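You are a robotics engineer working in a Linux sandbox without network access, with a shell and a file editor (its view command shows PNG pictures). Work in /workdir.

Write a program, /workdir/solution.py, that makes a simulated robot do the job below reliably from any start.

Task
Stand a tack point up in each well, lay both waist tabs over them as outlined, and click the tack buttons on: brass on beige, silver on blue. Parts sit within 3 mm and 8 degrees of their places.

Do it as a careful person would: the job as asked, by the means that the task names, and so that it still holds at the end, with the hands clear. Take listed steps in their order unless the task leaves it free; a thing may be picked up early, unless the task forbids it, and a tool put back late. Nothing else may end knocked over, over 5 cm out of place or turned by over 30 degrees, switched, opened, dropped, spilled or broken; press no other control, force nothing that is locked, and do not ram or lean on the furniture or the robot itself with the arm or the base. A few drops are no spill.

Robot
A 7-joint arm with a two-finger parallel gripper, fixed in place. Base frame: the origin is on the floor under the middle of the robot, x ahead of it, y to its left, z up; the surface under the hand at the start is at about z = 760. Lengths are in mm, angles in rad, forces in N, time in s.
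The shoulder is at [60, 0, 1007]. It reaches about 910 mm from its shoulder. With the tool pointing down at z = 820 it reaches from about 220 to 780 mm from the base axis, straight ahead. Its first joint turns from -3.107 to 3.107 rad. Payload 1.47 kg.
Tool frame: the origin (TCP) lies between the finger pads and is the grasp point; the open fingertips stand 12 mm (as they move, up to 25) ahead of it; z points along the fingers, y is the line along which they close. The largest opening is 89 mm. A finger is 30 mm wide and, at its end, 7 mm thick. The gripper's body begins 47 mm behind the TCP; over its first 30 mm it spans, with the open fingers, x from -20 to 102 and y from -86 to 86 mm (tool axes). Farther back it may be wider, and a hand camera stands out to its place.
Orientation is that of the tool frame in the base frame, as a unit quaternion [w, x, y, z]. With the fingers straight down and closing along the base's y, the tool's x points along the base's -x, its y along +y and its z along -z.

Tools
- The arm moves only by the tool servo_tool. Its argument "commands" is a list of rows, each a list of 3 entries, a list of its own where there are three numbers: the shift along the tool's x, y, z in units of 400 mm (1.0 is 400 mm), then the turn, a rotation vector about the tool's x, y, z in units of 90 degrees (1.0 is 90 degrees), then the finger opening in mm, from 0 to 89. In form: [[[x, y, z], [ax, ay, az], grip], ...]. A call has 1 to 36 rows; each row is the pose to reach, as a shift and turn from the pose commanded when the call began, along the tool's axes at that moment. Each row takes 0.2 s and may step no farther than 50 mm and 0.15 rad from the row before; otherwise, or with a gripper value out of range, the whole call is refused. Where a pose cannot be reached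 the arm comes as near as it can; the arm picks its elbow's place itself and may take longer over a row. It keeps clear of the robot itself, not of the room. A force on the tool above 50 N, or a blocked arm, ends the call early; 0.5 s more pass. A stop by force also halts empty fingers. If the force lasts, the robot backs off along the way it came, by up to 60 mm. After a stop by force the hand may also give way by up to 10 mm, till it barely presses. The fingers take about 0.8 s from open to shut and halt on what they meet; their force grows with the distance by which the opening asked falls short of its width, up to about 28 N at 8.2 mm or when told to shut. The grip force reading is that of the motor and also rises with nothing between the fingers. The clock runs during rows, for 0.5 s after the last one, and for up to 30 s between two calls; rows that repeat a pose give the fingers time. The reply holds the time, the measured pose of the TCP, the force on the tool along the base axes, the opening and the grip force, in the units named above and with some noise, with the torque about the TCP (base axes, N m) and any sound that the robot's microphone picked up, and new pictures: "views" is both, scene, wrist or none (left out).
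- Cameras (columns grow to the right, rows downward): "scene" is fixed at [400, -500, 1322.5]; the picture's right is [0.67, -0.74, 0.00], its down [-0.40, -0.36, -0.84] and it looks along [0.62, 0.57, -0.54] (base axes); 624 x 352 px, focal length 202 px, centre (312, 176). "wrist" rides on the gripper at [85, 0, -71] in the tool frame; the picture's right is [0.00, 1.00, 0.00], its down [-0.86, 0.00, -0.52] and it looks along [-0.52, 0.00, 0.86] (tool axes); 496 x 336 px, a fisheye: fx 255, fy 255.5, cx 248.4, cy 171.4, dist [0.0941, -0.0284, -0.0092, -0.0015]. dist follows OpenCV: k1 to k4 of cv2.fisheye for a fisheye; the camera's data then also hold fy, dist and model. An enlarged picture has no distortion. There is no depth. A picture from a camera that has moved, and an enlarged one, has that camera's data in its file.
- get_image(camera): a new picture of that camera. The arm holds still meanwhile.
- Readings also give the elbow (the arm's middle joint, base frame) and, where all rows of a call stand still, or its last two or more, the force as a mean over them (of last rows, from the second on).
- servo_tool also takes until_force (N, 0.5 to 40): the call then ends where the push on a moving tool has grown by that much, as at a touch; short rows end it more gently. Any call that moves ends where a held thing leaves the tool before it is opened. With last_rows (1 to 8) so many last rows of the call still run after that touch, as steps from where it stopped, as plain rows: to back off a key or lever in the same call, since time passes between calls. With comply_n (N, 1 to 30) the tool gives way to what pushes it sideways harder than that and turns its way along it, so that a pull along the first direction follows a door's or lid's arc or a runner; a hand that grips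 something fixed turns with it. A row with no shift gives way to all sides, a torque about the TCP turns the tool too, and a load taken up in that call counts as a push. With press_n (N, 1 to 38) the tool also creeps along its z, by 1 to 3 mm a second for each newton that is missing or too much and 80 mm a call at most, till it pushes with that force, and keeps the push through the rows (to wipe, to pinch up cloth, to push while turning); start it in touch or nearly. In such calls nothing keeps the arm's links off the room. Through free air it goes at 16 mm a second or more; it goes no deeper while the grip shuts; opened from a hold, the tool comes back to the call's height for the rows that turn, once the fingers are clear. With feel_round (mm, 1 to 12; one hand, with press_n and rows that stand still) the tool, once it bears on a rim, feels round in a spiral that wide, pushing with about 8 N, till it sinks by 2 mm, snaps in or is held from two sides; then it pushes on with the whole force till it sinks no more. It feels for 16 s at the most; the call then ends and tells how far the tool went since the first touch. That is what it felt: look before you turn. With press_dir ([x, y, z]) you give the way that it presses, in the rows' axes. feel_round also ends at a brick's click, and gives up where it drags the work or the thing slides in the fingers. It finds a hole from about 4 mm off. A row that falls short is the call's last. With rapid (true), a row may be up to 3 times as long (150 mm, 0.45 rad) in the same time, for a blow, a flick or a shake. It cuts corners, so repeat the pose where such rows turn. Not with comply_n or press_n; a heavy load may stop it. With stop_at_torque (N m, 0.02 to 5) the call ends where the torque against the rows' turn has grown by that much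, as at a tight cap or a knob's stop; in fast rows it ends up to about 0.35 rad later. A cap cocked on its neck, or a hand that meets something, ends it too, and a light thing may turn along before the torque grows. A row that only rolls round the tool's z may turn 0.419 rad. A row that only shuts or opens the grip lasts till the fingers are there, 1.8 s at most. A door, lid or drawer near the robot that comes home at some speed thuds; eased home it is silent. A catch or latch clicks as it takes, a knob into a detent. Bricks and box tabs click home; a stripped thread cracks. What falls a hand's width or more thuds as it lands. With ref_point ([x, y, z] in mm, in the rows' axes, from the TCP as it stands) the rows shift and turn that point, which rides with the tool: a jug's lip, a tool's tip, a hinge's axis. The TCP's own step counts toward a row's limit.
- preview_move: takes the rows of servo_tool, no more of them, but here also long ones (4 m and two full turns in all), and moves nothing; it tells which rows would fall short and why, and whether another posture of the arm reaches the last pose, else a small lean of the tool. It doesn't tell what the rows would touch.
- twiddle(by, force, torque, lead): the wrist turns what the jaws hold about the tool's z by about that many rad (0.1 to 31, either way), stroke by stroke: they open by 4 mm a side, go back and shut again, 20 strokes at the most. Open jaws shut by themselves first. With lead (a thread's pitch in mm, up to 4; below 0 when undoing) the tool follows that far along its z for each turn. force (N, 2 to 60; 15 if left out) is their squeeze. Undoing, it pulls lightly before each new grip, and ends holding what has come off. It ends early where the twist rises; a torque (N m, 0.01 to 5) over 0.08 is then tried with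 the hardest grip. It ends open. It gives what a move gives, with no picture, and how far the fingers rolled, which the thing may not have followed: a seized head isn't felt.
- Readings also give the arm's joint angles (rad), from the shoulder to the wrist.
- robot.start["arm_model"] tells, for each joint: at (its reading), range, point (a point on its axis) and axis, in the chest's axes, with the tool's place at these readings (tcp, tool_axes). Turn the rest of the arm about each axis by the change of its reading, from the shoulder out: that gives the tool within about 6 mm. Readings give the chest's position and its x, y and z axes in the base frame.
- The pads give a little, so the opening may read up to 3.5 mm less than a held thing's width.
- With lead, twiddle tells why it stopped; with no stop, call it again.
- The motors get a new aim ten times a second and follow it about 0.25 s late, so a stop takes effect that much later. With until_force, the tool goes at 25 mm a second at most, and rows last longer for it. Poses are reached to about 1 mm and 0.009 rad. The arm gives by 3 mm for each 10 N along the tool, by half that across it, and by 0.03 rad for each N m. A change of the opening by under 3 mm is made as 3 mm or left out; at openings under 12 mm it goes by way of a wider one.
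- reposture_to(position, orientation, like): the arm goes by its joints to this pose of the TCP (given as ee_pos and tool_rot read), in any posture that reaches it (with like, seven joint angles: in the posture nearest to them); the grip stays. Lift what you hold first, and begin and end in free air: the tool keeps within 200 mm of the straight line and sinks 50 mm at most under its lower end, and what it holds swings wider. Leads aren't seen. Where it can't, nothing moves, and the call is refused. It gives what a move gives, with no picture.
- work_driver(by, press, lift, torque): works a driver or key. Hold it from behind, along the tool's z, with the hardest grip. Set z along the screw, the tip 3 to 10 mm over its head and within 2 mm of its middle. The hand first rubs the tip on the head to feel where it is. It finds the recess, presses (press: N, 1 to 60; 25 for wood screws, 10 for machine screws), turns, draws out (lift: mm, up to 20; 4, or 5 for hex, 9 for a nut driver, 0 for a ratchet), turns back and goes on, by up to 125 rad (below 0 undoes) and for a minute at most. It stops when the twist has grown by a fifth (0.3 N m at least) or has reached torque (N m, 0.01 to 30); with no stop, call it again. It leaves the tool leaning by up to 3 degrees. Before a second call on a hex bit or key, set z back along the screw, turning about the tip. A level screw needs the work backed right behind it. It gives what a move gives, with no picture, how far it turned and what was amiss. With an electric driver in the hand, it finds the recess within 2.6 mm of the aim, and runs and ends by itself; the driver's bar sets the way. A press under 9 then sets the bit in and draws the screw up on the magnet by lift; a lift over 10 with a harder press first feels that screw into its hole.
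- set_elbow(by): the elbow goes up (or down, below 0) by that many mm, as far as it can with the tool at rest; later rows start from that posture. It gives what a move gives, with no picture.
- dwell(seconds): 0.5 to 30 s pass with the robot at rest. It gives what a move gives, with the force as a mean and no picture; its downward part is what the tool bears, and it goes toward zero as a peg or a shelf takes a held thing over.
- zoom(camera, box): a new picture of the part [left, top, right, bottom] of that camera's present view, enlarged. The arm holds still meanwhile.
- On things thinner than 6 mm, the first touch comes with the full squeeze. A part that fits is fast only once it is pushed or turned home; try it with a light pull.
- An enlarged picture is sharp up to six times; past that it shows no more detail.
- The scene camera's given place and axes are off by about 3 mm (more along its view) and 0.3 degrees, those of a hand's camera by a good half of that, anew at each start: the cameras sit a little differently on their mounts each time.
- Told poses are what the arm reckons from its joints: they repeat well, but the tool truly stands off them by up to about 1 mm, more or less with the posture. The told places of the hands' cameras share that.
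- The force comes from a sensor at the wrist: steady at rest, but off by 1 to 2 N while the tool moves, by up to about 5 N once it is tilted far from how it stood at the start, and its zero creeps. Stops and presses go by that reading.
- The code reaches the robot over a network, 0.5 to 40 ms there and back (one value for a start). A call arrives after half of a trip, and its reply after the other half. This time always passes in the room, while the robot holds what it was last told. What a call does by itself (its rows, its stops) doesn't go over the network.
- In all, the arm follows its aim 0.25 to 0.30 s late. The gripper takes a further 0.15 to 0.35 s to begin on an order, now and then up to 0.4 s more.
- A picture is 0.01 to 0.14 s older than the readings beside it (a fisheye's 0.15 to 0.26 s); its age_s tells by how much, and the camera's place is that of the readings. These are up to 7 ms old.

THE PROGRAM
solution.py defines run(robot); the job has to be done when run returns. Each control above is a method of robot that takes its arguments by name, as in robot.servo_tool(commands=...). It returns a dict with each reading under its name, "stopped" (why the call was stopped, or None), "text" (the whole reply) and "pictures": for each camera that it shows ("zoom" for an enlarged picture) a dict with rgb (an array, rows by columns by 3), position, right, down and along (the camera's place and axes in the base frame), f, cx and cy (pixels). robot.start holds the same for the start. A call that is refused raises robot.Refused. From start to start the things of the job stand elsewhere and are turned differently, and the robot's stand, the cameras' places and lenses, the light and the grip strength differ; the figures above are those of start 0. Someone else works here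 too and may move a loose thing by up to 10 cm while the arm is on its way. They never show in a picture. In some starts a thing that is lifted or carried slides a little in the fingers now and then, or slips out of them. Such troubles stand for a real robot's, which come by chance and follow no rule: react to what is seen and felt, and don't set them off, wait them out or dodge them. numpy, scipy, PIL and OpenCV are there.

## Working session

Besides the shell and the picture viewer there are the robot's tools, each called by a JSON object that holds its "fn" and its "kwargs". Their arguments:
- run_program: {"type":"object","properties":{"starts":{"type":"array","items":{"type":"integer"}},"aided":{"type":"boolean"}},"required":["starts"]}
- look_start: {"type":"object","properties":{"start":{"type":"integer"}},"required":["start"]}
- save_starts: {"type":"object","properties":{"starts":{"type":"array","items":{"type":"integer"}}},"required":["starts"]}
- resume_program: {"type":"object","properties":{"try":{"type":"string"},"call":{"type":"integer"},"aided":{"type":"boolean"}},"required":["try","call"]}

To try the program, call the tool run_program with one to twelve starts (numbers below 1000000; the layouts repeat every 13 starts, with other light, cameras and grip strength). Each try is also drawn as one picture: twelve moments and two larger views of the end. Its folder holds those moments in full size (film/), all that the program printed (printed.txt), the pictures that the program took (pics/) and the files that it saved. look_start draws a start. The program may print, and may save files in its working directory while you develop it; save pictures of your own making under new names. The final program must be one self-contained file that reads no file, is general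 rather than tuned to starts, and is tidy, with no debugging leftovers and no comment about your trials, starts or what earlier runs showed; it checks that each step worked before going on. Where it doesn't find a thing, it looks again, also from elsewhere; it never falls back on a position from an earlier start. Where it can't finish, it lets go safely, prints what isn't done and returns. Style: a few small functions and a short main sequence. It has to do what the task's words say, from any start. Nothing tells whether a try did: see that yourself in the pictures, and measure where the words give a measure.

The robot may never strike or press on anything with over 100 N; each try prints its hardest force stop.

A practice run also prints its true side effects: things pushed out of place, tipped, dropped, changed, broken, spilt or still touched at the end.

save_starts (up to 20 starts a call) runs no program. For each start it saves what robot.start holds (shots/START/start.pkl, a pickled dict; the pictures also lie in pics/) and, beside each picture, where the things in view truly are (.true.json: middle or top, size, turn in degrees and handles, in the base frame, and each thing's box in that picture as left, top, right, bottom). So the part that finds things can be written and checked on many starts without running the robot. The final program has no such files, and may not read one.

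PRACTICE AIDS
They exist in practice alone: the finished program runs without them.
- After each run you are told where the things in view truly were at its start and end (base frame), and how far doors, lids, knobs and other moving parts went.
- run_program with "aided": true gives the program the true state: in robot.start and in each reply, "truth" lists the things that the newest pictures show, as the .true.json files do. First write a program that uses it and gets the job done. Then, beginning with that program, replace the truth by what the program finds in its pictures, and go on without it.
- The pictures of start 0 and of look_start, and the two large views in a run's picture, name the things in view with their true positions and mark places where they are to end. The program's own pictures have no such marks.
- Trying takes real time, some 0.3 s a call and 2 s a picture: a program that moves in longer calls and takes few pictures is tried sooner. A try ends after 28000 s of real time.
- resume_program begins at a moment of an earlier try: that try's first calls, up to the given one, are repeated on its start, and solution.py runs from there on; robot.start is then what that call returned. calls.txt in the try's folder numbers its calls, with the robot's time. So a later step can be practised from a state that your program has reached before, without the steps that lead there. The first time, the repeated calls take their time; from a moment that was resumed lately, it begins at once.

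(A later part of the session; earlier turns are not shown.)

```bash
cd /workdir; ls; cat build.sh; wc -l src/*.py
```

```text
__pycache__
ba.py
base.py
build.sh
cal.pkl
check.py
det.pkl
dev.py
exp1.py
exp10.py
exp11.py
exp12.py
exp13.py
exp14.py
exp15.py
exp16.py
exp17.py
exp18.py
exp19.py
exp2.py
exp20.py
exp21.py
exp22.py
exp3.py
exp4.py
exp5.py
exp6.py
exp7.py
exp8.py
exp9.py
expR.py
expS.py
gold.pkl
gset.pkl
id.pkl
mont.py
pics
picsat.py
runs
shots
show.sh
show_truth.py
solution.py
src
src_v1
src_v2
src_v3
src_v4
start0
stats.py
summ.sh
t_cal.py
t_clut.py
t_det.py
t_det2.py
t_det3.py
t_geo.py
t_gs.py
t_gset.py
t_h.py
t_hand.py
t_id.py
t_id2.py
t_k.py
t_laid.py
t_laid2.py
t_lay.py
t_pen.py
t_pen2.py
t_pen3.py
t_pen4.py
t_pin.py
t_plan.py
t_prof.py
t_reach.py
t_s37.py
t_seat.py
t_shift.py
t_st.py
t_stay.py
t_sv2.py
t_sv3.py
t_sv4.py
t_sv5.py
t_sv6.py
t_sv7.py
t_sv8.py
t_tab.py
t_tab2.py
t_well.py
v
vis.py
xcommon.py
#!/bin/sh
# build.sh dev [exp.py] -> solution.py with logging (exp.py replaces run);  build.sh -> final, log lines stripped
cd /workdir
if [ "$1" = dev ]; then shift; cat src/*.py xcommon.py "$@" > solution.py
else cat src/*.py | grep -v -E '^\s*(log\(|spy\(robot\))' > solution.py; fi
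python3 -m py_compile solution.py && wc -l solution.py
   25 src/a_head.py
   45 src/b_geom.py
   83 src/c_models.py
  131 src/d_fit.py
   93 src/e_parts.py
  136 src/f_arm.py
   65 src/g_jig.py
  170 src/h_bench.py
  153 src/i_plan.py
  138 src/j_handle.py
  256 src/k_steps.py
   23 src/z_main.py
 1318 total
```

```bash
cd /workdir; cat src/k_steps.py src/z_main.py
```

```text
# ---------------------------------------------------------------- tacks

def hover(bench, x, y, yaws):
    """Brings the hand over a place on the jig, with one of these headings to it. Tells whether it got there."""
    point = bench.at(x, y)
    R = min((attitude(bench.jig[3] + yaw) for yaw in yaws), key=lambda R: abs(roll(point, R)))
    return bench.arm.travel(carried(point, R), leaned(carried(point, R), R))


def over_jig(bench, x, y):
    """Brings the hand over a well, and makes sure that the jig is still there."""
    doubt = True
    for _ in range(5):
        if hover(bench, x, y, (np.pi / 2, -np.pi / 2)) and (not doubt or jig_stayed(bench)):
            return
        doubt = jig_moved(bench)
    raise Unfinished("the hand could not be brought over the jig")


def upright_near(arm, model, point, radius, least, axis=UP):
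    """The middle of an upright part within that radius of the point and on its level, or None."""
    score, pose = refind(arm, model, np.r_[point, np.cross(UP, axis)[:2]], radius + 2)
    log("upright", model.height, model.front, score, pose[:3] - point, truth(point), keep(model.height, model.front, point))
    return pose[:3] if score > least and np.linalg.norm(pose[:3] - point) < radius else None


def seen_in_hand(bench, model, least):
    """Where the held part's middle may be in the tool's axes: as deep as it was taken, or slid down the pads.
    Empty unless it shows in line with the fingers."""
    arm, middle = bench.arm, bench.hold.middle
    seen = upright_near(arm, model, arm.p + arm.R @ middle, 5, least, -arm.R[:, 2])
    if seen is None:
        return []
    eye, seen = (np.array([arm.seen["position"], seen]) - arm.p) @ arm.R
    slid = eye + (seen - eye) * (middle[0] - eye[0]) / (seen[0] - eye[0])
    log("in hand", middle, seen, slid)
    return [seen, slid] if slid[2] > seen[2] + 1 else [seen]


def aim_for(arm, model, middle, seat):
    """Where the TCP goes so that a part held with this middle comes to stand with its middle at the seat."""
    half = model.height / 2 * UP
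    return seat - half - arm.aim[1] @ (middle + half)


def tack_seat(bench, x, y):
    return bench.at(x, y, TACK.height / 2 - WELL_DEPTH)


def tack_stands(bench, x, y):
    """Whether a close look shows a tack upright in this well."""
    middle = upright_near(bench.arm, TACK, tack_seat(bench, x, y), 1.8, 0.65)
    if middle is None:
        return False
    _, pose = search(TACK, [bench.arm.seen], middle, [a for a in leanings(TACK, 21) if np.linalg.norm(a) < 0.35], 2, 0.3)[0]
    log("lean", np.degrees(tilt_of(refine(TACK, pose, [bench.arm.seen], (0.7, 0.4, 0.4), free=[0, 1, 3, 4])[1])))
    return tilt_of(refine(TACK, pose, [bench.arm.seen], (0.7, 0.4, 0.4), free=[0, 1, 3, 4])[1]) < 0.19


def put_tack(bench, x, y):
    """Lets the held tack down into this well."""
    arm, (along, _, depth) = bench.arm, bench.hold.middle
    middles = (along > 8 and seen_in_hand(bench, HELD_TACK, 0.6)) or [(along, bench.between_pads, depth)]
    bench.between_pads = middles[0][1]
    return thread(arm, [aim_for(arm, TACK, middle, tack_seat(bench, x, y)) for middle in middles], WELL_DEPTH, 0.9, 3) < WELL_DEPTH + 3


def stand_tack(bench, x, y, disturbed=False):
    """Sees to it that a tack stands in this well."""
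    for attempt in range(8):
        over_jig(bench, x, y)
        if tack_stands(bench, x, y):
            return
        seat = tack_seat(bench, x, y)
        part = examine(bench, seat) if attempt or disturbed else None
        if part and part.kind is COPPER and tilt_of(part.pose) < 0.12 and np.linalg.norm(part.pose[:3] - seat) < 1.6:
            return
        fetch(bench, COPPER, part)
        over_jig(bench, x, y)
        (let_go if holding(bench) and put_tack(bench, x, y) else put_back)(bench)
    raise Unfinished("a tack would not stand in its well")


# ---------------------------------------------------------------- tabs

def tab_grasp(pose, x, flip):
    """The tool's pose to take a tab by its edges at x along it, and its width between the pads.
    The hand leans only a little to the side, so that the lower finger gets down to its edge."""
    axes = Flat.axes(pose)
    lean = np.arcsin(axes[2, 1])
    askew = lean - np.clip(lean, -0.1, 0.1)
    R = axes @ turn([-askew, 0, 0]) @ attitude(flip)
    depth = (TAB_HEIGHT + TAB_WIDTH * abs(np.sin(askew))) / 2 + 1.5
    p = pose[:3] + axes @ [x, 0, -TAB_HEIGHT / 2] + (depth - fingertips(TAB_WIDTH)) * R[:, 2]
    return p, R, TAB_WIDTH * np.cos(askew) + TAB_HEIGHT * abs(np.sin(askew))


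def choose_tab_grasp(bench, pose, home):
    """Where along the tab and which way round to take it: near its middle, but clear of the tacks and of failed grasps."""
    flip = min((0, np.pi), key=lambda f: max(abs(roll(at[:3], attitude(at[3] + f))) for at in (pose, home, bench.jig)))

    def cost(x):
        p, R, _ = tab_grasp(pose, x, flip)
        points = p + hand_points(TAB_WIDTH) @ R.T
        repeats = sum(np.exp(-np.sum((p - place) ** 2) / 15 ** 2) for place, _ in bench.misses)
        return np.clip((bench.level(points) - points[:, 2]).max(), 3, 8) + 0.04 * abs(x + 3.5) + 3 * repeats

    return min(np.arange(-58.5, 42, 5), key=cost), flip


def take_tab(bench, pose, home):
    """Takes up the tab that lies at about this pose; if it has to be put back, it goes to home.
    Tells whether it is in the fingers."""
    arm, bench.hold = bench.arm, None
    x, flip = choose_tab_grasp(bench, pose, home)
    p, R, width = tab_grasp(pose, x, flip)
    arm.move(grip=opening_for(TAB_WIDTH) + 2)
    if approach(bench, p - 45 * R[:, 2], R):
        pic = arm.look(TAB.at(pose), 10)
        score, pose = search(TAB, [pic], pose[:3], [pose[3:] + [yaw, 0, 0] for yaw in np.linspace(-0.04, 0.04, 5)], 7, 0.6)[0]
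        _, pose = refine(TAB, pose, [pic], (1.5, 1, 0.6), free=[0, 1, 3])
        log("tab near", score, x, width, pose[:3], np.degrees(pose[3:]), truth(pose[:3] - 2 * UP))
        if score > 0.5:
            seize(bench, *tab_grasp(pose, x, flip), pose[:3], Flat.axes(pose), width - 8.5)
    withdraw(bench)
    if holding(bench):
        bench.hold = bench.hold._replace(origin=tab_grasp(home, x, flip)[:2])
    else:
        bench.misses.append((p, R))
    return holding(bench)


def refit_tab(arm, hold):
    """The hold on the tab as the camera sees it now."""
    axes = arm.R @ hold.axes
    pose = np.r_[arm.p + arm.R @ hold.middle, bearing(axes[:, 0]), np.cross(UP, axes[:, 2])[:2]]
    pic = arm.look(TAB.at(pose), 8)
    log("tab guess", keep(pose))
    quality, pose = refine(TAB, pose, [pic], (4, 3, 2, 1.5, 1, 0.6))
    seen = hold._replace(middle=(pose[:3] - arm.p) @ arm.R, axes=arm.R.T @ Flat.axes(pose))
    log("tab in hand", quality, hold.middle, seen.middle, np.degrees(Rotation.from_matrix(seen.axes @ hold.axes.T).as_rotvec()), truth(pose[:3] - 2 * UP, arm.R))
    return seen if quality > 0.4 else hold


def put_tab(bench, y):
    """Threads the held tab onto the tacks of this row, if they all stand and it isn't held askew. Tells whether it got down."""
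    arm = bench.arm
    hover(bench, 0, -y, [0 if bench.hold.axes[0, 0] < 0 else np.pi])
    tacks = [upright_near(arm, TACK, tack_seat(bench, x, y), 2.5, 0.57) for x in WELLS]
    if not holding(bench) or any(tack is None for tack in tacks):
        return False
    hold, axes = refit_tab(arm, bench.hold), turn(bearing(tacks[-1] - tacks[0]) * UP)
    middle = np.r_[(np.mean(tacks, axis=0) - np.mean(WELLS) * axes[:, 0])[:2], bench.jig[2] + TAB_HEIGHT]
    level = axes @ hold.axes.T
    R = leaned(carried(middle - level @ hold.middle, level), level)
    p = middle - R @ hold.middle
    return abs(level[2, 1]) < 0.1 and approach(bench, p + 35 * UP, R) and thread(arm, [p], TACK.height - WELL_DEPTH, 1.5, 4) < 8


def tab_lies(bench, name):
    """Whether a tab covers the outline of this row: its inside differs from the jig's top beside it."""
    y = ROWS[name]
    pairs = [(bench.at(x, y + 9 * side, TAB_HEIGHT), bench.at(x, y + 27 * side))
             for x, side in product((-68, -36, -28, 4, 12, 20, 28, 58), (-1, 1))]
    pic = bench.arm.look([beside for _, beside in pairs], 10)
    contrast = np.median([tone_at(pic, inside, 2) - tone_at(pic, beside, 2) for inside, beside in pairs], axis=0)
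    log("covered", np.linalg.norm(contrast), keep())
    return np.linalg.norm(contrast) > 0.36


def point_through(bench, name, x, radius):
    """Where the tack in this well stands out of the tab, at the tab's top, or None."""
    arm, up = bench.arm, POINT.height / 2 * UP
    middle = upright_near(arm, POINT, bench.at(x, ROWS[name], TAB_HEIGHT) + up, radius, 0.5)
    log("colours", colour_at(arm.seen, bench.at(x, ROWS[name], TAB_HEIGHT), 10), middle is not None and colour_at(arm.seen, middle, 1.5))
    return middle - up if middle is not None and tab_shows(arm.seen, name, middle - up) else None


def lay_tab(bench, name):
    """Lays the tab over the tacks of its row, till all three show through it."""
    home = None
    for _ in range(12):
        pose = find_tab(bench, name)
        if home is None or (np.linalg.norm(pose[4:]) < 0.06 and bench.gap(pose[:3]) > 20):
            home = np.r_[pose[:4], 0, 0]
        if not take_tab(bench, pose, home):
            continue
        if put_tab(bench, ROWS[name]):
            let_go(bench)
            if tab_lies(bench, name) and all(point_through(bench, name, x, 3) is not None for x in WELLS):
                return
        elif holding(bench):
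            put_back(bench)
            for x in WELLS:
                stand_tack(bench, x, ROWS[name], disturbed=True)
    raise Unfinished(f"the {name} tab would not go over its tacks")


# ---------------------------------------------------------------- buttons

def button_seat(bench, name, x):
    """The middle of a button that is home."""
    return bench.at(x, ROWS[name], TAB_HEIGHT + BUTTON.height / 2)


def put_button(bench, name, x, least):
    """Lets the held button down onto the tack in this well, if it shows upright. Tells whether it got down."""
    arm, point = bench.arm, point_through(bench, name, x, 5)
    seat = button_seat(bench, name, x) if point is None else point + BUTTON.height / 2 * UP
    aims = [aim_for(arm, BUTTON, middle, seat) for middle in seen_in_hand(bench, BUTTON, least)]
    return bool(aims) and thread(arm, aims, POINT.height, 1.8, 6) < 5.5


def press_home(bench, seat):
    """Presses on a button's cap with the shut fingers, harder and harder, till it clicks. Tells whether it is home."""
    arm, heard = bench.arm, bench.arm.clicks
    p = seat + BUTTON.height / 2 * UP - fingertips(0) * arm.aim[1][:, 2]
    arm.move(grip=0)
    if arm.move(p + 8 * UP, until_force=6) and abs(lower(arm, p, 3)) < 3:
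        for force in (15, 22, 30, 38, 38):
            if arm.clicks == heard:
                arm.move(hold=12, press_n=force, comply_n=3)
                log("press", force, arm.reply["force"], arm.p - p, arm.clicks - heard, arm.reply["stopped"])
    home = arm.clicks > heard or -2.5 < arm.p[2] - p[2] < -0.2
    arm.move(arm.p + 40 * UP, step=4)
    withdraw(bench)
    return home


def click_button(bench, kind, name, x):
    """Sees to it that a button is clicked onto the tack in this well."""
    arm, well = bench.arm, (x, ROWS[name])
    for attempt in range(9):
        over_jig(bench, *well)
        seat = button_seat(bench, name, x)
        middle = upright_near(arm, BUTTON, seat + UP / 2, 2.8, 0.6)
        part = examine(bench, seat) if middle is None and (attempt or well in bench.clicked) else None
        if part and part.kind.model is BUTTON and np.linalg.norm(part.pose[:3] - seat) < (10 if well in bench.clicked else 3):
            middle = part.pose[:3]
            over_jig(bench, *well)
        if middle is None:
            bench.clicked.pop(well, None)
            fetch(bench, kind, part)
            over_jig(bench, *well)
            covered = any(y == ROWS[name] for _, y in bench.clicked) or tab_lies(bench, name)
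            (let_go if covered and holding(bench) and put_button(bench, name, x, 0.66 - 0.06 * attempt) else put_back)(bench)
            if not covered:
                lay_tab(bench, name)
        elif bench.clicked.get(well) == arm.pops or press_home(bench, np.r_[middle[:2], seat[2]]):
            bench.clicked[well] = arm.pops
            return
        else:
            bench.clicked.pop(well, None)
    raise Unfinished(f"a {kind.name} would not click on")


def run(robot):
    spy(robot)
    bench = Bench(Arm(robot))
    log("start", DEV.update(arm=bench.arm))
    tacks = [(f"tack {n + 1} of the {name} row", stand_tack, (x, y)) for name, y in ROWS.items() for n, x in enumerate(WELLS)]
    tabs = [(f"the {name} tab", lay_tab, (name,)) for name in ROWS]
    buttons = [(f"{kind.name} {n + 1}", click_button, (kind, name, x))
               for name, kind in (("beige", BRASS), ("blue", SILVER)) for n, x in enumerate(WELLS)]
    steps = tacks + tabs + buttons + [(f"the last check of {label}", *rest) for label, *rest in buttons]
    try:
        bench.jig = calibrate(bench.arm)
        while steps:
            _, step, arguments = steps[0]
            log("=====", steps[0][0])
            step(bench, *arguments)
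            steps.pop(0)
    except (Unfinished, robot.Refused) as trouble:
        print(f"Stopped: {trouble}. Not done: {', '.join(label for label, _, _ in steps)}.")
        if bench.hold:
            put_back(bench)
    bench.arm.rise(CARRY + 100)
    log("end")
```

```bash
cd /workdir; cat src/a_head.py src/b_geom.py src/c_models.py src/d_fit.py src/e_parts.py
```

```text
"""Sets jeans buttons: tacks into the jig's wells, waist tabs over them, buttons clicked on top.

Everything is found in the hand camera's pictures by fitting edge models of the things.
Lengths are in mm, angles in rad, places in the base frame.
"""
from collections import namedtuple
from functools import lru_cache
from itertools import islice, product

import cv2
import numpy as np
from scipy import ndimage
from scipy.optimize import least_squares
from scipy.spatial.transform import Rotation

UP = np.array([0.0, 0.0, 1.0])
TABLE = 760.0       # nominal level of the table
HIGH = 1130.0       # a level of the TCP above all the furniture
FREE = TABLE + 180  # the level of the TCP above which a leaning hand may swing
CARRY = TABLE + 70  # the level of the fingertips on their way over the table
JIG_HALF, JIG_HEIGHT, WELL_DEPTH = (90.0, 64.0), 13.0, 3.0
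TAB_WIDTH, TAB_HEIGHT, BOARD_HEIGHT = 36.0, 4.0, 6.0
WELLS = (-52.0, -12.0, 42.0)                # along the jig, and along a tab
ROWS = {"beige": -34.0, "blue": 34.0}       # across the jig
TAB_COLOURS = {"beige": (0.22, 0.32), "blue": (-0.45, -0.32)}   # redness, yellowness

# ---------------------------------------------------------------- geometry

def unit(v):
    return v / (np.linalg.norm(v, axis=-1, keepdims=True) + 1e-12)


def heading(angle):
    return np.array([np.cos(angle), np.sin(angle), 0.0])


def bearing(v):
    return np.arctan2(v[1], v[0])


def wrap(angle):
    return (angle + np.pi) % (2 * np.pi) - np.pi


def any_within(places, point, radius):
    """Whether one of the places is that near to the point, seen from above."""
    return any(np.linalg.norm((place - point)[:2]) < radius for place in places)


def turn(vector):
    return cv2.Rodrigues(np.array(vector, float))[0]


def project(pic, points):
    """Pixel places of points in a pinhole or fisheye picture."""
    d = points - pic["position"]
    x, y, z = d @ pic["right"], d @ pic["down"], d @ pic["along"]
    if "dist" in pic:
        r = np.hypot(x, y) + 1e-9
        angle = np.arctan2(r, z)
        gain = angle * np.polyval([*pic["dist"][::-1], 1], angle ** 2) / r
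    else:
        gain = 1 / np.maximum(z, 1e-3)
    return np.stack([pic["cx"] + pic["f"] * x * gain, pic["cy"] + pic.get("fy", pic["f"]) * y * gain], -1)


def onto_level(eye, points, z):
    """Where the rays from the eye through the points meet the level z."""
    return eye + (points - eye) * (z - eye[2]) / (points[..., 2:] - eye[2])


# ---------------------------------------------------------------- edge models
# A model maps a pose and the camera's place to edge points, their tangents and which are seen.

def polygon(corners, step):
    corners = np.c_[corners, np.zeros(len(corners))]
    points, tangents = [], []
    for a, b in zip(corners, np.roll(corners, -1, 0)):
        length = np.linalg.norm(b - a)
        along = np.linspace(2, length - 2, int(length / step))
        points += [a + s * unit(b - a) for s in along]
        tangents += [unit(b - a)] * len(along)
    return np.array(points), np.array(tangents)


def circle(x, y, radius, count):
    a = np.arange(count) * 2 * np.pi / count
    radial = np.c_[np.cos(a), np.sin(a), 0 * a]
    return [x, y, 0] + radius * radial, np.cross(UP, radial)


def arrow(back, shoulder, tip, half, y=0.0):
    return polygon(np.array([[back, -half], [shoulder, -half], [tip, 0], [shoulder, half], [back, half]]) + [0, y], 3.0)


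class Flat:
    """Edges in one plane. Pose: place, heading, and lean about the base's x and y."""

    def __init__(self, *pieces):
        self.points, self.tangents = (np.vstack(p) for p in zip(*pieces))

    @staticmethod
    def axes(pose):
        return turn([pose[4], pose[5], 0]) @ turn(pose[3] * UP)

    def at(self, pose):
        return pose[:3] + self.points @ self.axes(pose).T

    def __call__(self, pose, eye, cull=True):
        return self.at(pose), self.tangents @ self.axes(pose).T, np.ones(len(self.points), bool)


class Turned:
    """A body of revolution, given by (height, radius) of its outline and of further rings on its faces.

    Pose: the middle, then the rotation that takes its axis from upright.
    Only edges that stand more than front ahead of the axis, toward the camera, count as seen."""

    def __init__(self, profile, rings, front=-np.inf):
        self.height, self.radius, self.front = profile[-1][0], max(r for _, r in profile), front
        self.profile = np.array(profile) - [self.height / 2, 0]
        pieces = [circle(0, 0, r, int(14 + 4 * r)) for _, r in rings]
        self.points = np.vstack([p + (h - self.height / 2) * UP for (p, _), (h, _) in zip(pieces, rings)])
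        self.tangents = np.vstack([t for _, t in pieces])
        walls = [(np.arange(a[0] + 0.5, b[0], 0.8), a[1]) for a, b in zip(self.profile, self.profile[1:]) if a[1] == b[1]]
        self.walls = np.array([(h, side * r) for hs, r in walls for h in hs for side in (-1, 1)])

    def rise(self, tilt):
        """How far the middle is above the lowest point."""
        return (self.profile @ [-np.cos(tilt), np.sin(tilt)]).max()

    def __call__(self, pose, eye, cull=True):
        R = turn([pose[3], pose[4], 0])
        sight = unit((eye - pose[:3]) @ R)
        side = unit(np.cross(UP, sight + 1e-6))
        points = np.vstack([self.points, self.walls[:, :1] * UP + self.walls[:, 1:] * side])
        tangents = np.vstack([self.tangents, np.tile(UP, (len(self.walls), 1))])
        seen = None
        if cull:
            ray = points[:, None] + np.arange(0.6, 20, 0.7)[:, None] * sight
            bound = np.interp(ray[..., 2], *self.profile.T, left=0, right=0)
            seen = ~(np.hypot(ray[..., 0], ray[..., 1]) < bound - 0.15).any(1)
            seen &= (np.linalg.norm(np.cross(tangents, sight), axis=1) > 0.35) & (points @ np.cross(side, UP) > self.front)
        return pose[:3] + points @ R.T, tangents @ R.T, seen


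JIG = Flat(*[arrow(-77.5 - d, 59.07 + 0.39 * d, 81.38 + 1.48 * d, 20.51 + d, y) for y in (-34, 34) for d in (-1.15, 1.15)])
TAB = Flat(arrow(-75, 57, 78, 18), *[circle(x, 0, 2.85, 16) for x in (-52, -12, 42)])
TACK_SHAPE = [(0, 6.4), (0.4, 7), (1.75, 7), (2.5, 6.2), (2.51, 2), (13, 2), (15, 0.5)], [(0.3, 6.9), (1.75, 7), (2.5, 6.2), (13, 2)]
TACK = Turned(*TACK_SHAPE)
HELD_TACK = Turned(*TACK_SHAPE, front=2.5)               # the rim that shows beside the fingers
POINT = Turned([(0, 2), (6, 2), (8, 0.5)], [(6, 2)])     # what stands out of a tab
BUTTON = Turned([(0, 6.05), (3.4, 6.05), (4.5, 9.45), (10, 9.45), (11, 8.55)], [(0, 3.4), (0, 6.05), (4.5, 9.45), (10, 9.45), (11, 8.55), (11, 7.35)])

# ---------------------------------------------------------------- fitting models to pictures

DARK = 14.0
TONES = np.array([[1 / 3, 2, 0], [1 / 3, -2, 1], [1 / 3, 0, -1]], np.float32)


def tones(rgb):
    """Brightness, redness and yellowness on a log scale; shadows change the last two little."""
    return np.log(rgb + DARK) @ TONES


def plan(pic, centre, half, step):
    """Tones of the picture laid onto the level of centre (rows along y), and where they are valid."""
    s = np.arange(-round(half / step), round(half / step) + 1) * step
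    x, y = np.meshgrid(s, s)
    uv = project(pic, centre + np.dstack([x, y, 0 * x])).astype(np.float32)
    shrink = step * pic["f"] / np.linalg.norm(centre - pic["position"])
    rgb = cv2.GaussianBlur(pic["rgb"].astype(np.float32), (0, 0), max(0.4 * shrink, 0.3))
    valid = ((uv > 1) & (uv < np.array(rgb.shape[1::-1]) - 2)).all(-1)
    return tones(cv2.remap(rgb, uv, None, cv2.INTER_LINEAR, borderMode=cv2.BORDER_REPLICATE)), valid


def edge_field(tone, valid, blur=1.0):
    """Direction of the edges as a doubled angle, with a length near 1 where they are clear."""
    gx, gy = (ndimage.gaussian_filter(tone, (blur, blur, 0), order=o) for o in ((0, 1, 0), (1, 0, 0)))
    z = ((gx + 1j * gy) ** 2).sum(-1) / ((gx ** 2 + gy ** 2).sum(-1) + (0.03 / blur) ** 2) * valid
    return np.dstack([z.real, z.imag]).astype(np.float32)


def stencil(model, pose, eye, step, size):
    """The model's edges as they would lie in a plan on the pose's level; all directions count about alike."""
    points, tangents, seen = model(pose, eye)
    at = onto_level(eye, points[seen], pose[2])
    along = onto_level(eye, points[seen] + 0.1 * tangents[seen], pose[2]) - at
    angle = 2 * np.arctan2(along[:, 1], along[:, 0])
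    col, row = (np.round((at - pose[:3])[:, :2] / step).astype(int).clip(-size, size) + size).T
    weight = 1 / (0.02 + np.exp(2 * np.cos(angle - angle[:, None]) - 2).mean(1))
    image = np.zeros((2 * size + 1, 2 * size + 1, 2), np.float32)
    np.add.at(image, (row, col), -(weight * [np.cos(angle), np.sin(angle)]).T / weight.sum())
    return image


def score_maps(model, pics, centre, attitudes, span, step, heights=(0.0,)):
    """For each attitude and height: (the pose at centre, a plan of how well the model matches all pictures)."""
    size = int(np.linalg.norm(model.points, axis=1).max() * (1.5 if isinstance(model, Turned) else 1.1) / step)
    fields = [edge_field(*plan(pic, centre, (round(span / step) + size) * step, step)) for pic in pics]
    for attitude in attitudes:
        pose = np.r_[centre, attitude]
        maps = [cv2.matchTemplate(field, stencil(model, pose, pic["position"], step, size), cv2.TM_CCORR)
                for pic, field in zip(pics, fields)]
        for dz in heights:
            shifts = [(onto_level(pic["position"], centre + dz * UP, centre[2]) - centre)[:2] / step for pic in pics]
            moved = [cv2.warpAffine(m, np.c_[np.eye(2), -shift], m.shape[::-1]) for m, shift in zip(maps, shifts)]
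            yield np.r_[centre + dz * UP, attitude], np.mean(moved, axis=0)


def search(model, pics, centre, attitudes, span, step, heights=(0.0,)):
    """The best match (score, pose) for each attitude and height within span of centre, best first."""
    found = []
    for pose, scores in score_maps(model, pics, centre, attitudes, span, step, heights):
        _, score, _, cell = cv2.minMaxLoc(scores)
        pose[:2] += (np.array(cell) - len(scores) // 2) * step
        found.append((score, pose))
    return sorted(found, key=lambda f: -f[0])


def agreement(model, pics, pose):
    """The match of the model at just this pose."""
    return search(model, pics, pose[:3], [pose[3:]], 0.25, 0.25)[0][0]


def best_of(model, pics, poses):
    """The pose that matches best, as (score, pose)."""
    return max(((agreement(model, pics, pose), pose) for pose in poses), key=lambda f: f[0])


def peaks(model, pic, centre, attitudes, span, step, least):
    """All separate matches (score, pose) in a picture that score more than least."""
    best = which = 0
    for number, (_, scores) in enumerate(score_maps(model, [pic], centre, attitudes, span, step)):
        which, best = np.where(scores > best, number, which), np.maximum(best, scores)
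    cells = np.argwhere((best == ndimage.maximum_filter(best, int(15 / step))) & (best > least))
    return [(best[row, col], np.r_[centre + np.r_[np.array([col, row]) - len(best) // 2, 0] * step, attitudes[which[row, col]]])
            for row, col in cells]


def nearest_edges(model, pose, pic, reach):
    """For each visible model point the edge near it: (point numbers, pixel, normal in mm a pixel, weight)."""
    points, tangents, seen = model(pose, pic["position"])
    uv = project(pic, points)
    along = unit(project(pic, points + 0.1 * tangents) - uv)
    scale = pic["f"] / np.mean((points - pic["position"]) @ pic["along"])
    index = np.flatnonzero(seen & (uv > 4).all(1) & (uv < np.array(pic["rgb"].shape[1::-1]) - 5).all(1))
    uv, normal = uv[index], along[index] @ [[0, 1], [-1, 0]]
    blur = max(0.8, 0.12 * scale)
    s = np.arange(-reach * scale - 3 * blur, reach * scale + 3 * blur, 0.25)
    at = (uv[:, None] + s[:, None] * normal[:, None]).astype(np.float32)
    if len(index) == 0:
        return index, uv, normal, np.zeros(0)
    rgb = cv2.remap(cv2.GaussianBlur(pic["rgb"].astype(np.float32), (0, 0), 0.6 * blur), at, None, cv2.INTER_LINEAR)
    change = ndimage.gaussian_filter1d(rgb, 3 * blur, axis=1, order=1) / (ndimage.gaussian_filter1d(rgb, 24 * blur, axis=1) + DARK)
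    slope = np.linalg.norm(change @ TONES, axis=2) * 4 * blur
    peaks = slope * (slope == ndimage.maximum_filter1d(slope, 3, axis=1))
    strength = peaks / (peaks + 0.06) * np.exp(-0.5 * (s / (0.6 * reach * scale)) ** 2)
    best = strength.argmax(1)
    return index, uv + s[best, None] * normal, normal / scale, strength.max(1)


def misfit(model, pose, pic, edges):
    index, uv, normal, weight = edges
    return ((project(pic, model(pose, pic["position"], False)[0][index]) - uv) * normal).sum(1) * weight


def refine(model, pose, pics, reaches, free=None):
    """Pulls the model onto the pictures' edges. Returns (how well they agree, 0 to 1; pose)."""
    free = np.arange(len(pose)) if free is None else np.array(free)
    scale = np.r_[1, 1, 1, np.full(len(pose) - 3, 1 / np.abs(model.points).max())][free]
    for reach in reaches:
        edges = [nearest_edges(model, pose, pic, reach) for pic in pics]

        def moved(change):
            return pose + np.bincount(free, change * scale, len(pose))

        def errors(change):
            return np.concatenate([misfit(model, moved(change), p, e) for p, e in zip(pics, edges)] + [0.03 * change])

        pose = moved(least_squares(errors, np.zeros(len(free)), loss="cauchy", f_scale=0.25 * reach, max_nfev=6).x)
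    weights = np.concatenate([nearest_edges(model, pose, pic, reaches[-1])[3] for pic in pics])
    return weights.sum() / max(len(weights), 30), pose


# ---------------------------------------------------------------- telling parts in pictures

Kind = namedtuple("Kind", "name model colour")
COPPER = Kind("tack", TACK, (1.15, 0.6))
BRASS = Kind("brass button", BUTTON, (0.72, 1.2))
SILVER = Kind("silver button", BUTTON, (0.14, 0.09))
Part = namedtuple("Part", "kind pose")


def leanings(model, count):
    """Rotations that spread a part's axis evenly, count steps to half a turn. A tack can't stand on its point."""
    return [tilt * heading(a)[:2] for tilt in np.linspace(0, np.pi, count + 1) if model is BUTTON or tilt < 2.2
            for a in np.linspace(0, 2 * np.pi, max(1, round(2 * count * np.sin(tilt))), endpoint=False)]


def axis_of(pose):
    return turn([pose[3], pose[4], 0])[:, 2]


def tone_at(pic, point, half):
    return np.median(plan(pic, point, half, half / 8)[0], axis=(0, 1))


def colour_at(pic, point, half):
    """Redness and yellowness round a point."""
    return tone_at(pic, point, half)[1:]


def weakest_sides(model, pic, pose):
    """How well the model matches in the three worst of eight sectors round its middle. Corners of other things fail here."""
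    field, image = edge_field(*plan(pic, pose[:3], 15, 0.5)), stencil(model, pose, pic["position"], 0.5, 29)
    sector = np.floor(np.arctan2(*np.mgrid[-29:30, -29:30]) * 4 / np.pi) % 8
    pieces = [image * (sector == number)[..., None] for number in range(8)]
    scores = [cv2.matchTemplate(field, piece, cv2.TM_CCORR).max() / (np.linalg.norm(piece, axis=2).sum() + 1e-6) for piece in pieces]
    return np.mean(sorted(scores)[:3])


def sightings(pic, centre, span, axes):
    """Places that may hold a part, as (promise, kind, place), in a square of the picture with these level axes."""
    pic, found = dict(pic, **{key: pic[key] @ axes for key in ("position", "right", "down", "along")}), []
    for model in (TACK, BUTTON):
        for score, pose in peaks(model, pic, centre @ axes, leanings(model, 9), span, 0.7, 0.4):
            shape, colour = (score + weakest_sides(model, pic, pose)) / 2, colour_at(pic, pose[:3], 0.65 * model.radius)
            found += [(shape - min(0.2 * np.linalg.norm(colour - kind.colour), 0.12), kind, axes @ pose[:3])
                      for kind in (COPPER, BRASS, SILVER) if kind.model is model]
    rivals = [max(promise for promise, _, other in found if any_within([other], place, 10)) for _, _, place in found]
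    return [(promise - (rival - promise) / 2, kind, place) for (promise, kind, place), rival in zip(found, rivals)]


def tilt_of(pose):
    return np.arccos(np.clip(axis_of(pose)[2], -1, 1))


def foot_of(model, pose):
    """The level of a part's lowest point."""
    return pose[2] - model.rise(tilt_of(pose))


def fit_part(model, pics, point, span):
    """The model's best pose near the point in two or more pictures: (score, pose). Upright is preferred."""
    found = search(model, pics, point, leanings(model, 12), span, 0.5, np.arange(TABLE + 2, TABLE + 32, 1.25) - point[2])
    guesses = list(islice((pose for _, pose in found if foot_of(model, pose) > TABLE - 2.5), 300))
    upright = [pose for pose in guesses if not pose[3:].any()]
    others = [pose for pose in guesses if axis_of(pose) @ axis_of(guesses[0]) < 0.85]
    poses = [refine(model, pose, pics, (1, 0.7, 0.4, 0.4))[1] for pose in guesses[:2] + upright[:1] + others[:1]]
    scores = [agreement(model, pics, pose) + 0.03 * (tilt_of(pose) < 0.1) for pose in poses]
    return max(scores), poses[np.argmax(scores)]


def likeliest_part(pics, point, span):
    """What part the views may show near the point: (score, part)."""
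    (tack, tack_pose), (button, pose) = (fit_part(model, pics, point, span) for model in (TACK, BUTTON))
    if tack > button:
        redness = max(colour_at(pic, tack_pose[:3], 4)[0] for pic in pics)
        score, part = tack - 0.1 * (redness < 0.5), Part(COPPER, tack_pose)
    else:
        yellowness = np.median([colour_at(pic, pose[:3], 6)[1] for pic in pics])
        score, part = button, Part(BRASS if yellowness > 0.65 else SILVER, pose)
    log("identify", tack, button, part.kind.name, part.pose[:3], np.degrees(tilt_of(part.pose)), np.median([colour_at(pic, part.pose[:3], 4) for pic in pics], axis=0), truth(part.pose[:3]))
    return score * (foot_of(part.kind.model, part.pose) > TABLE - 4), part


def identify(pics, point):
    """The part at the point or else near it, or None. A weak match may be the edge of a better one."""
    for span in (12, 28):
        score, part = likeliest_part(pics, point, span)
        if 0.4 < score < 0.65 and not any_within([point], part.pose[:3], 4):
            score, part = likeliest_part(pics, part.pose[:3], 12)
        if score > 0.45:
            return part
    return None
```

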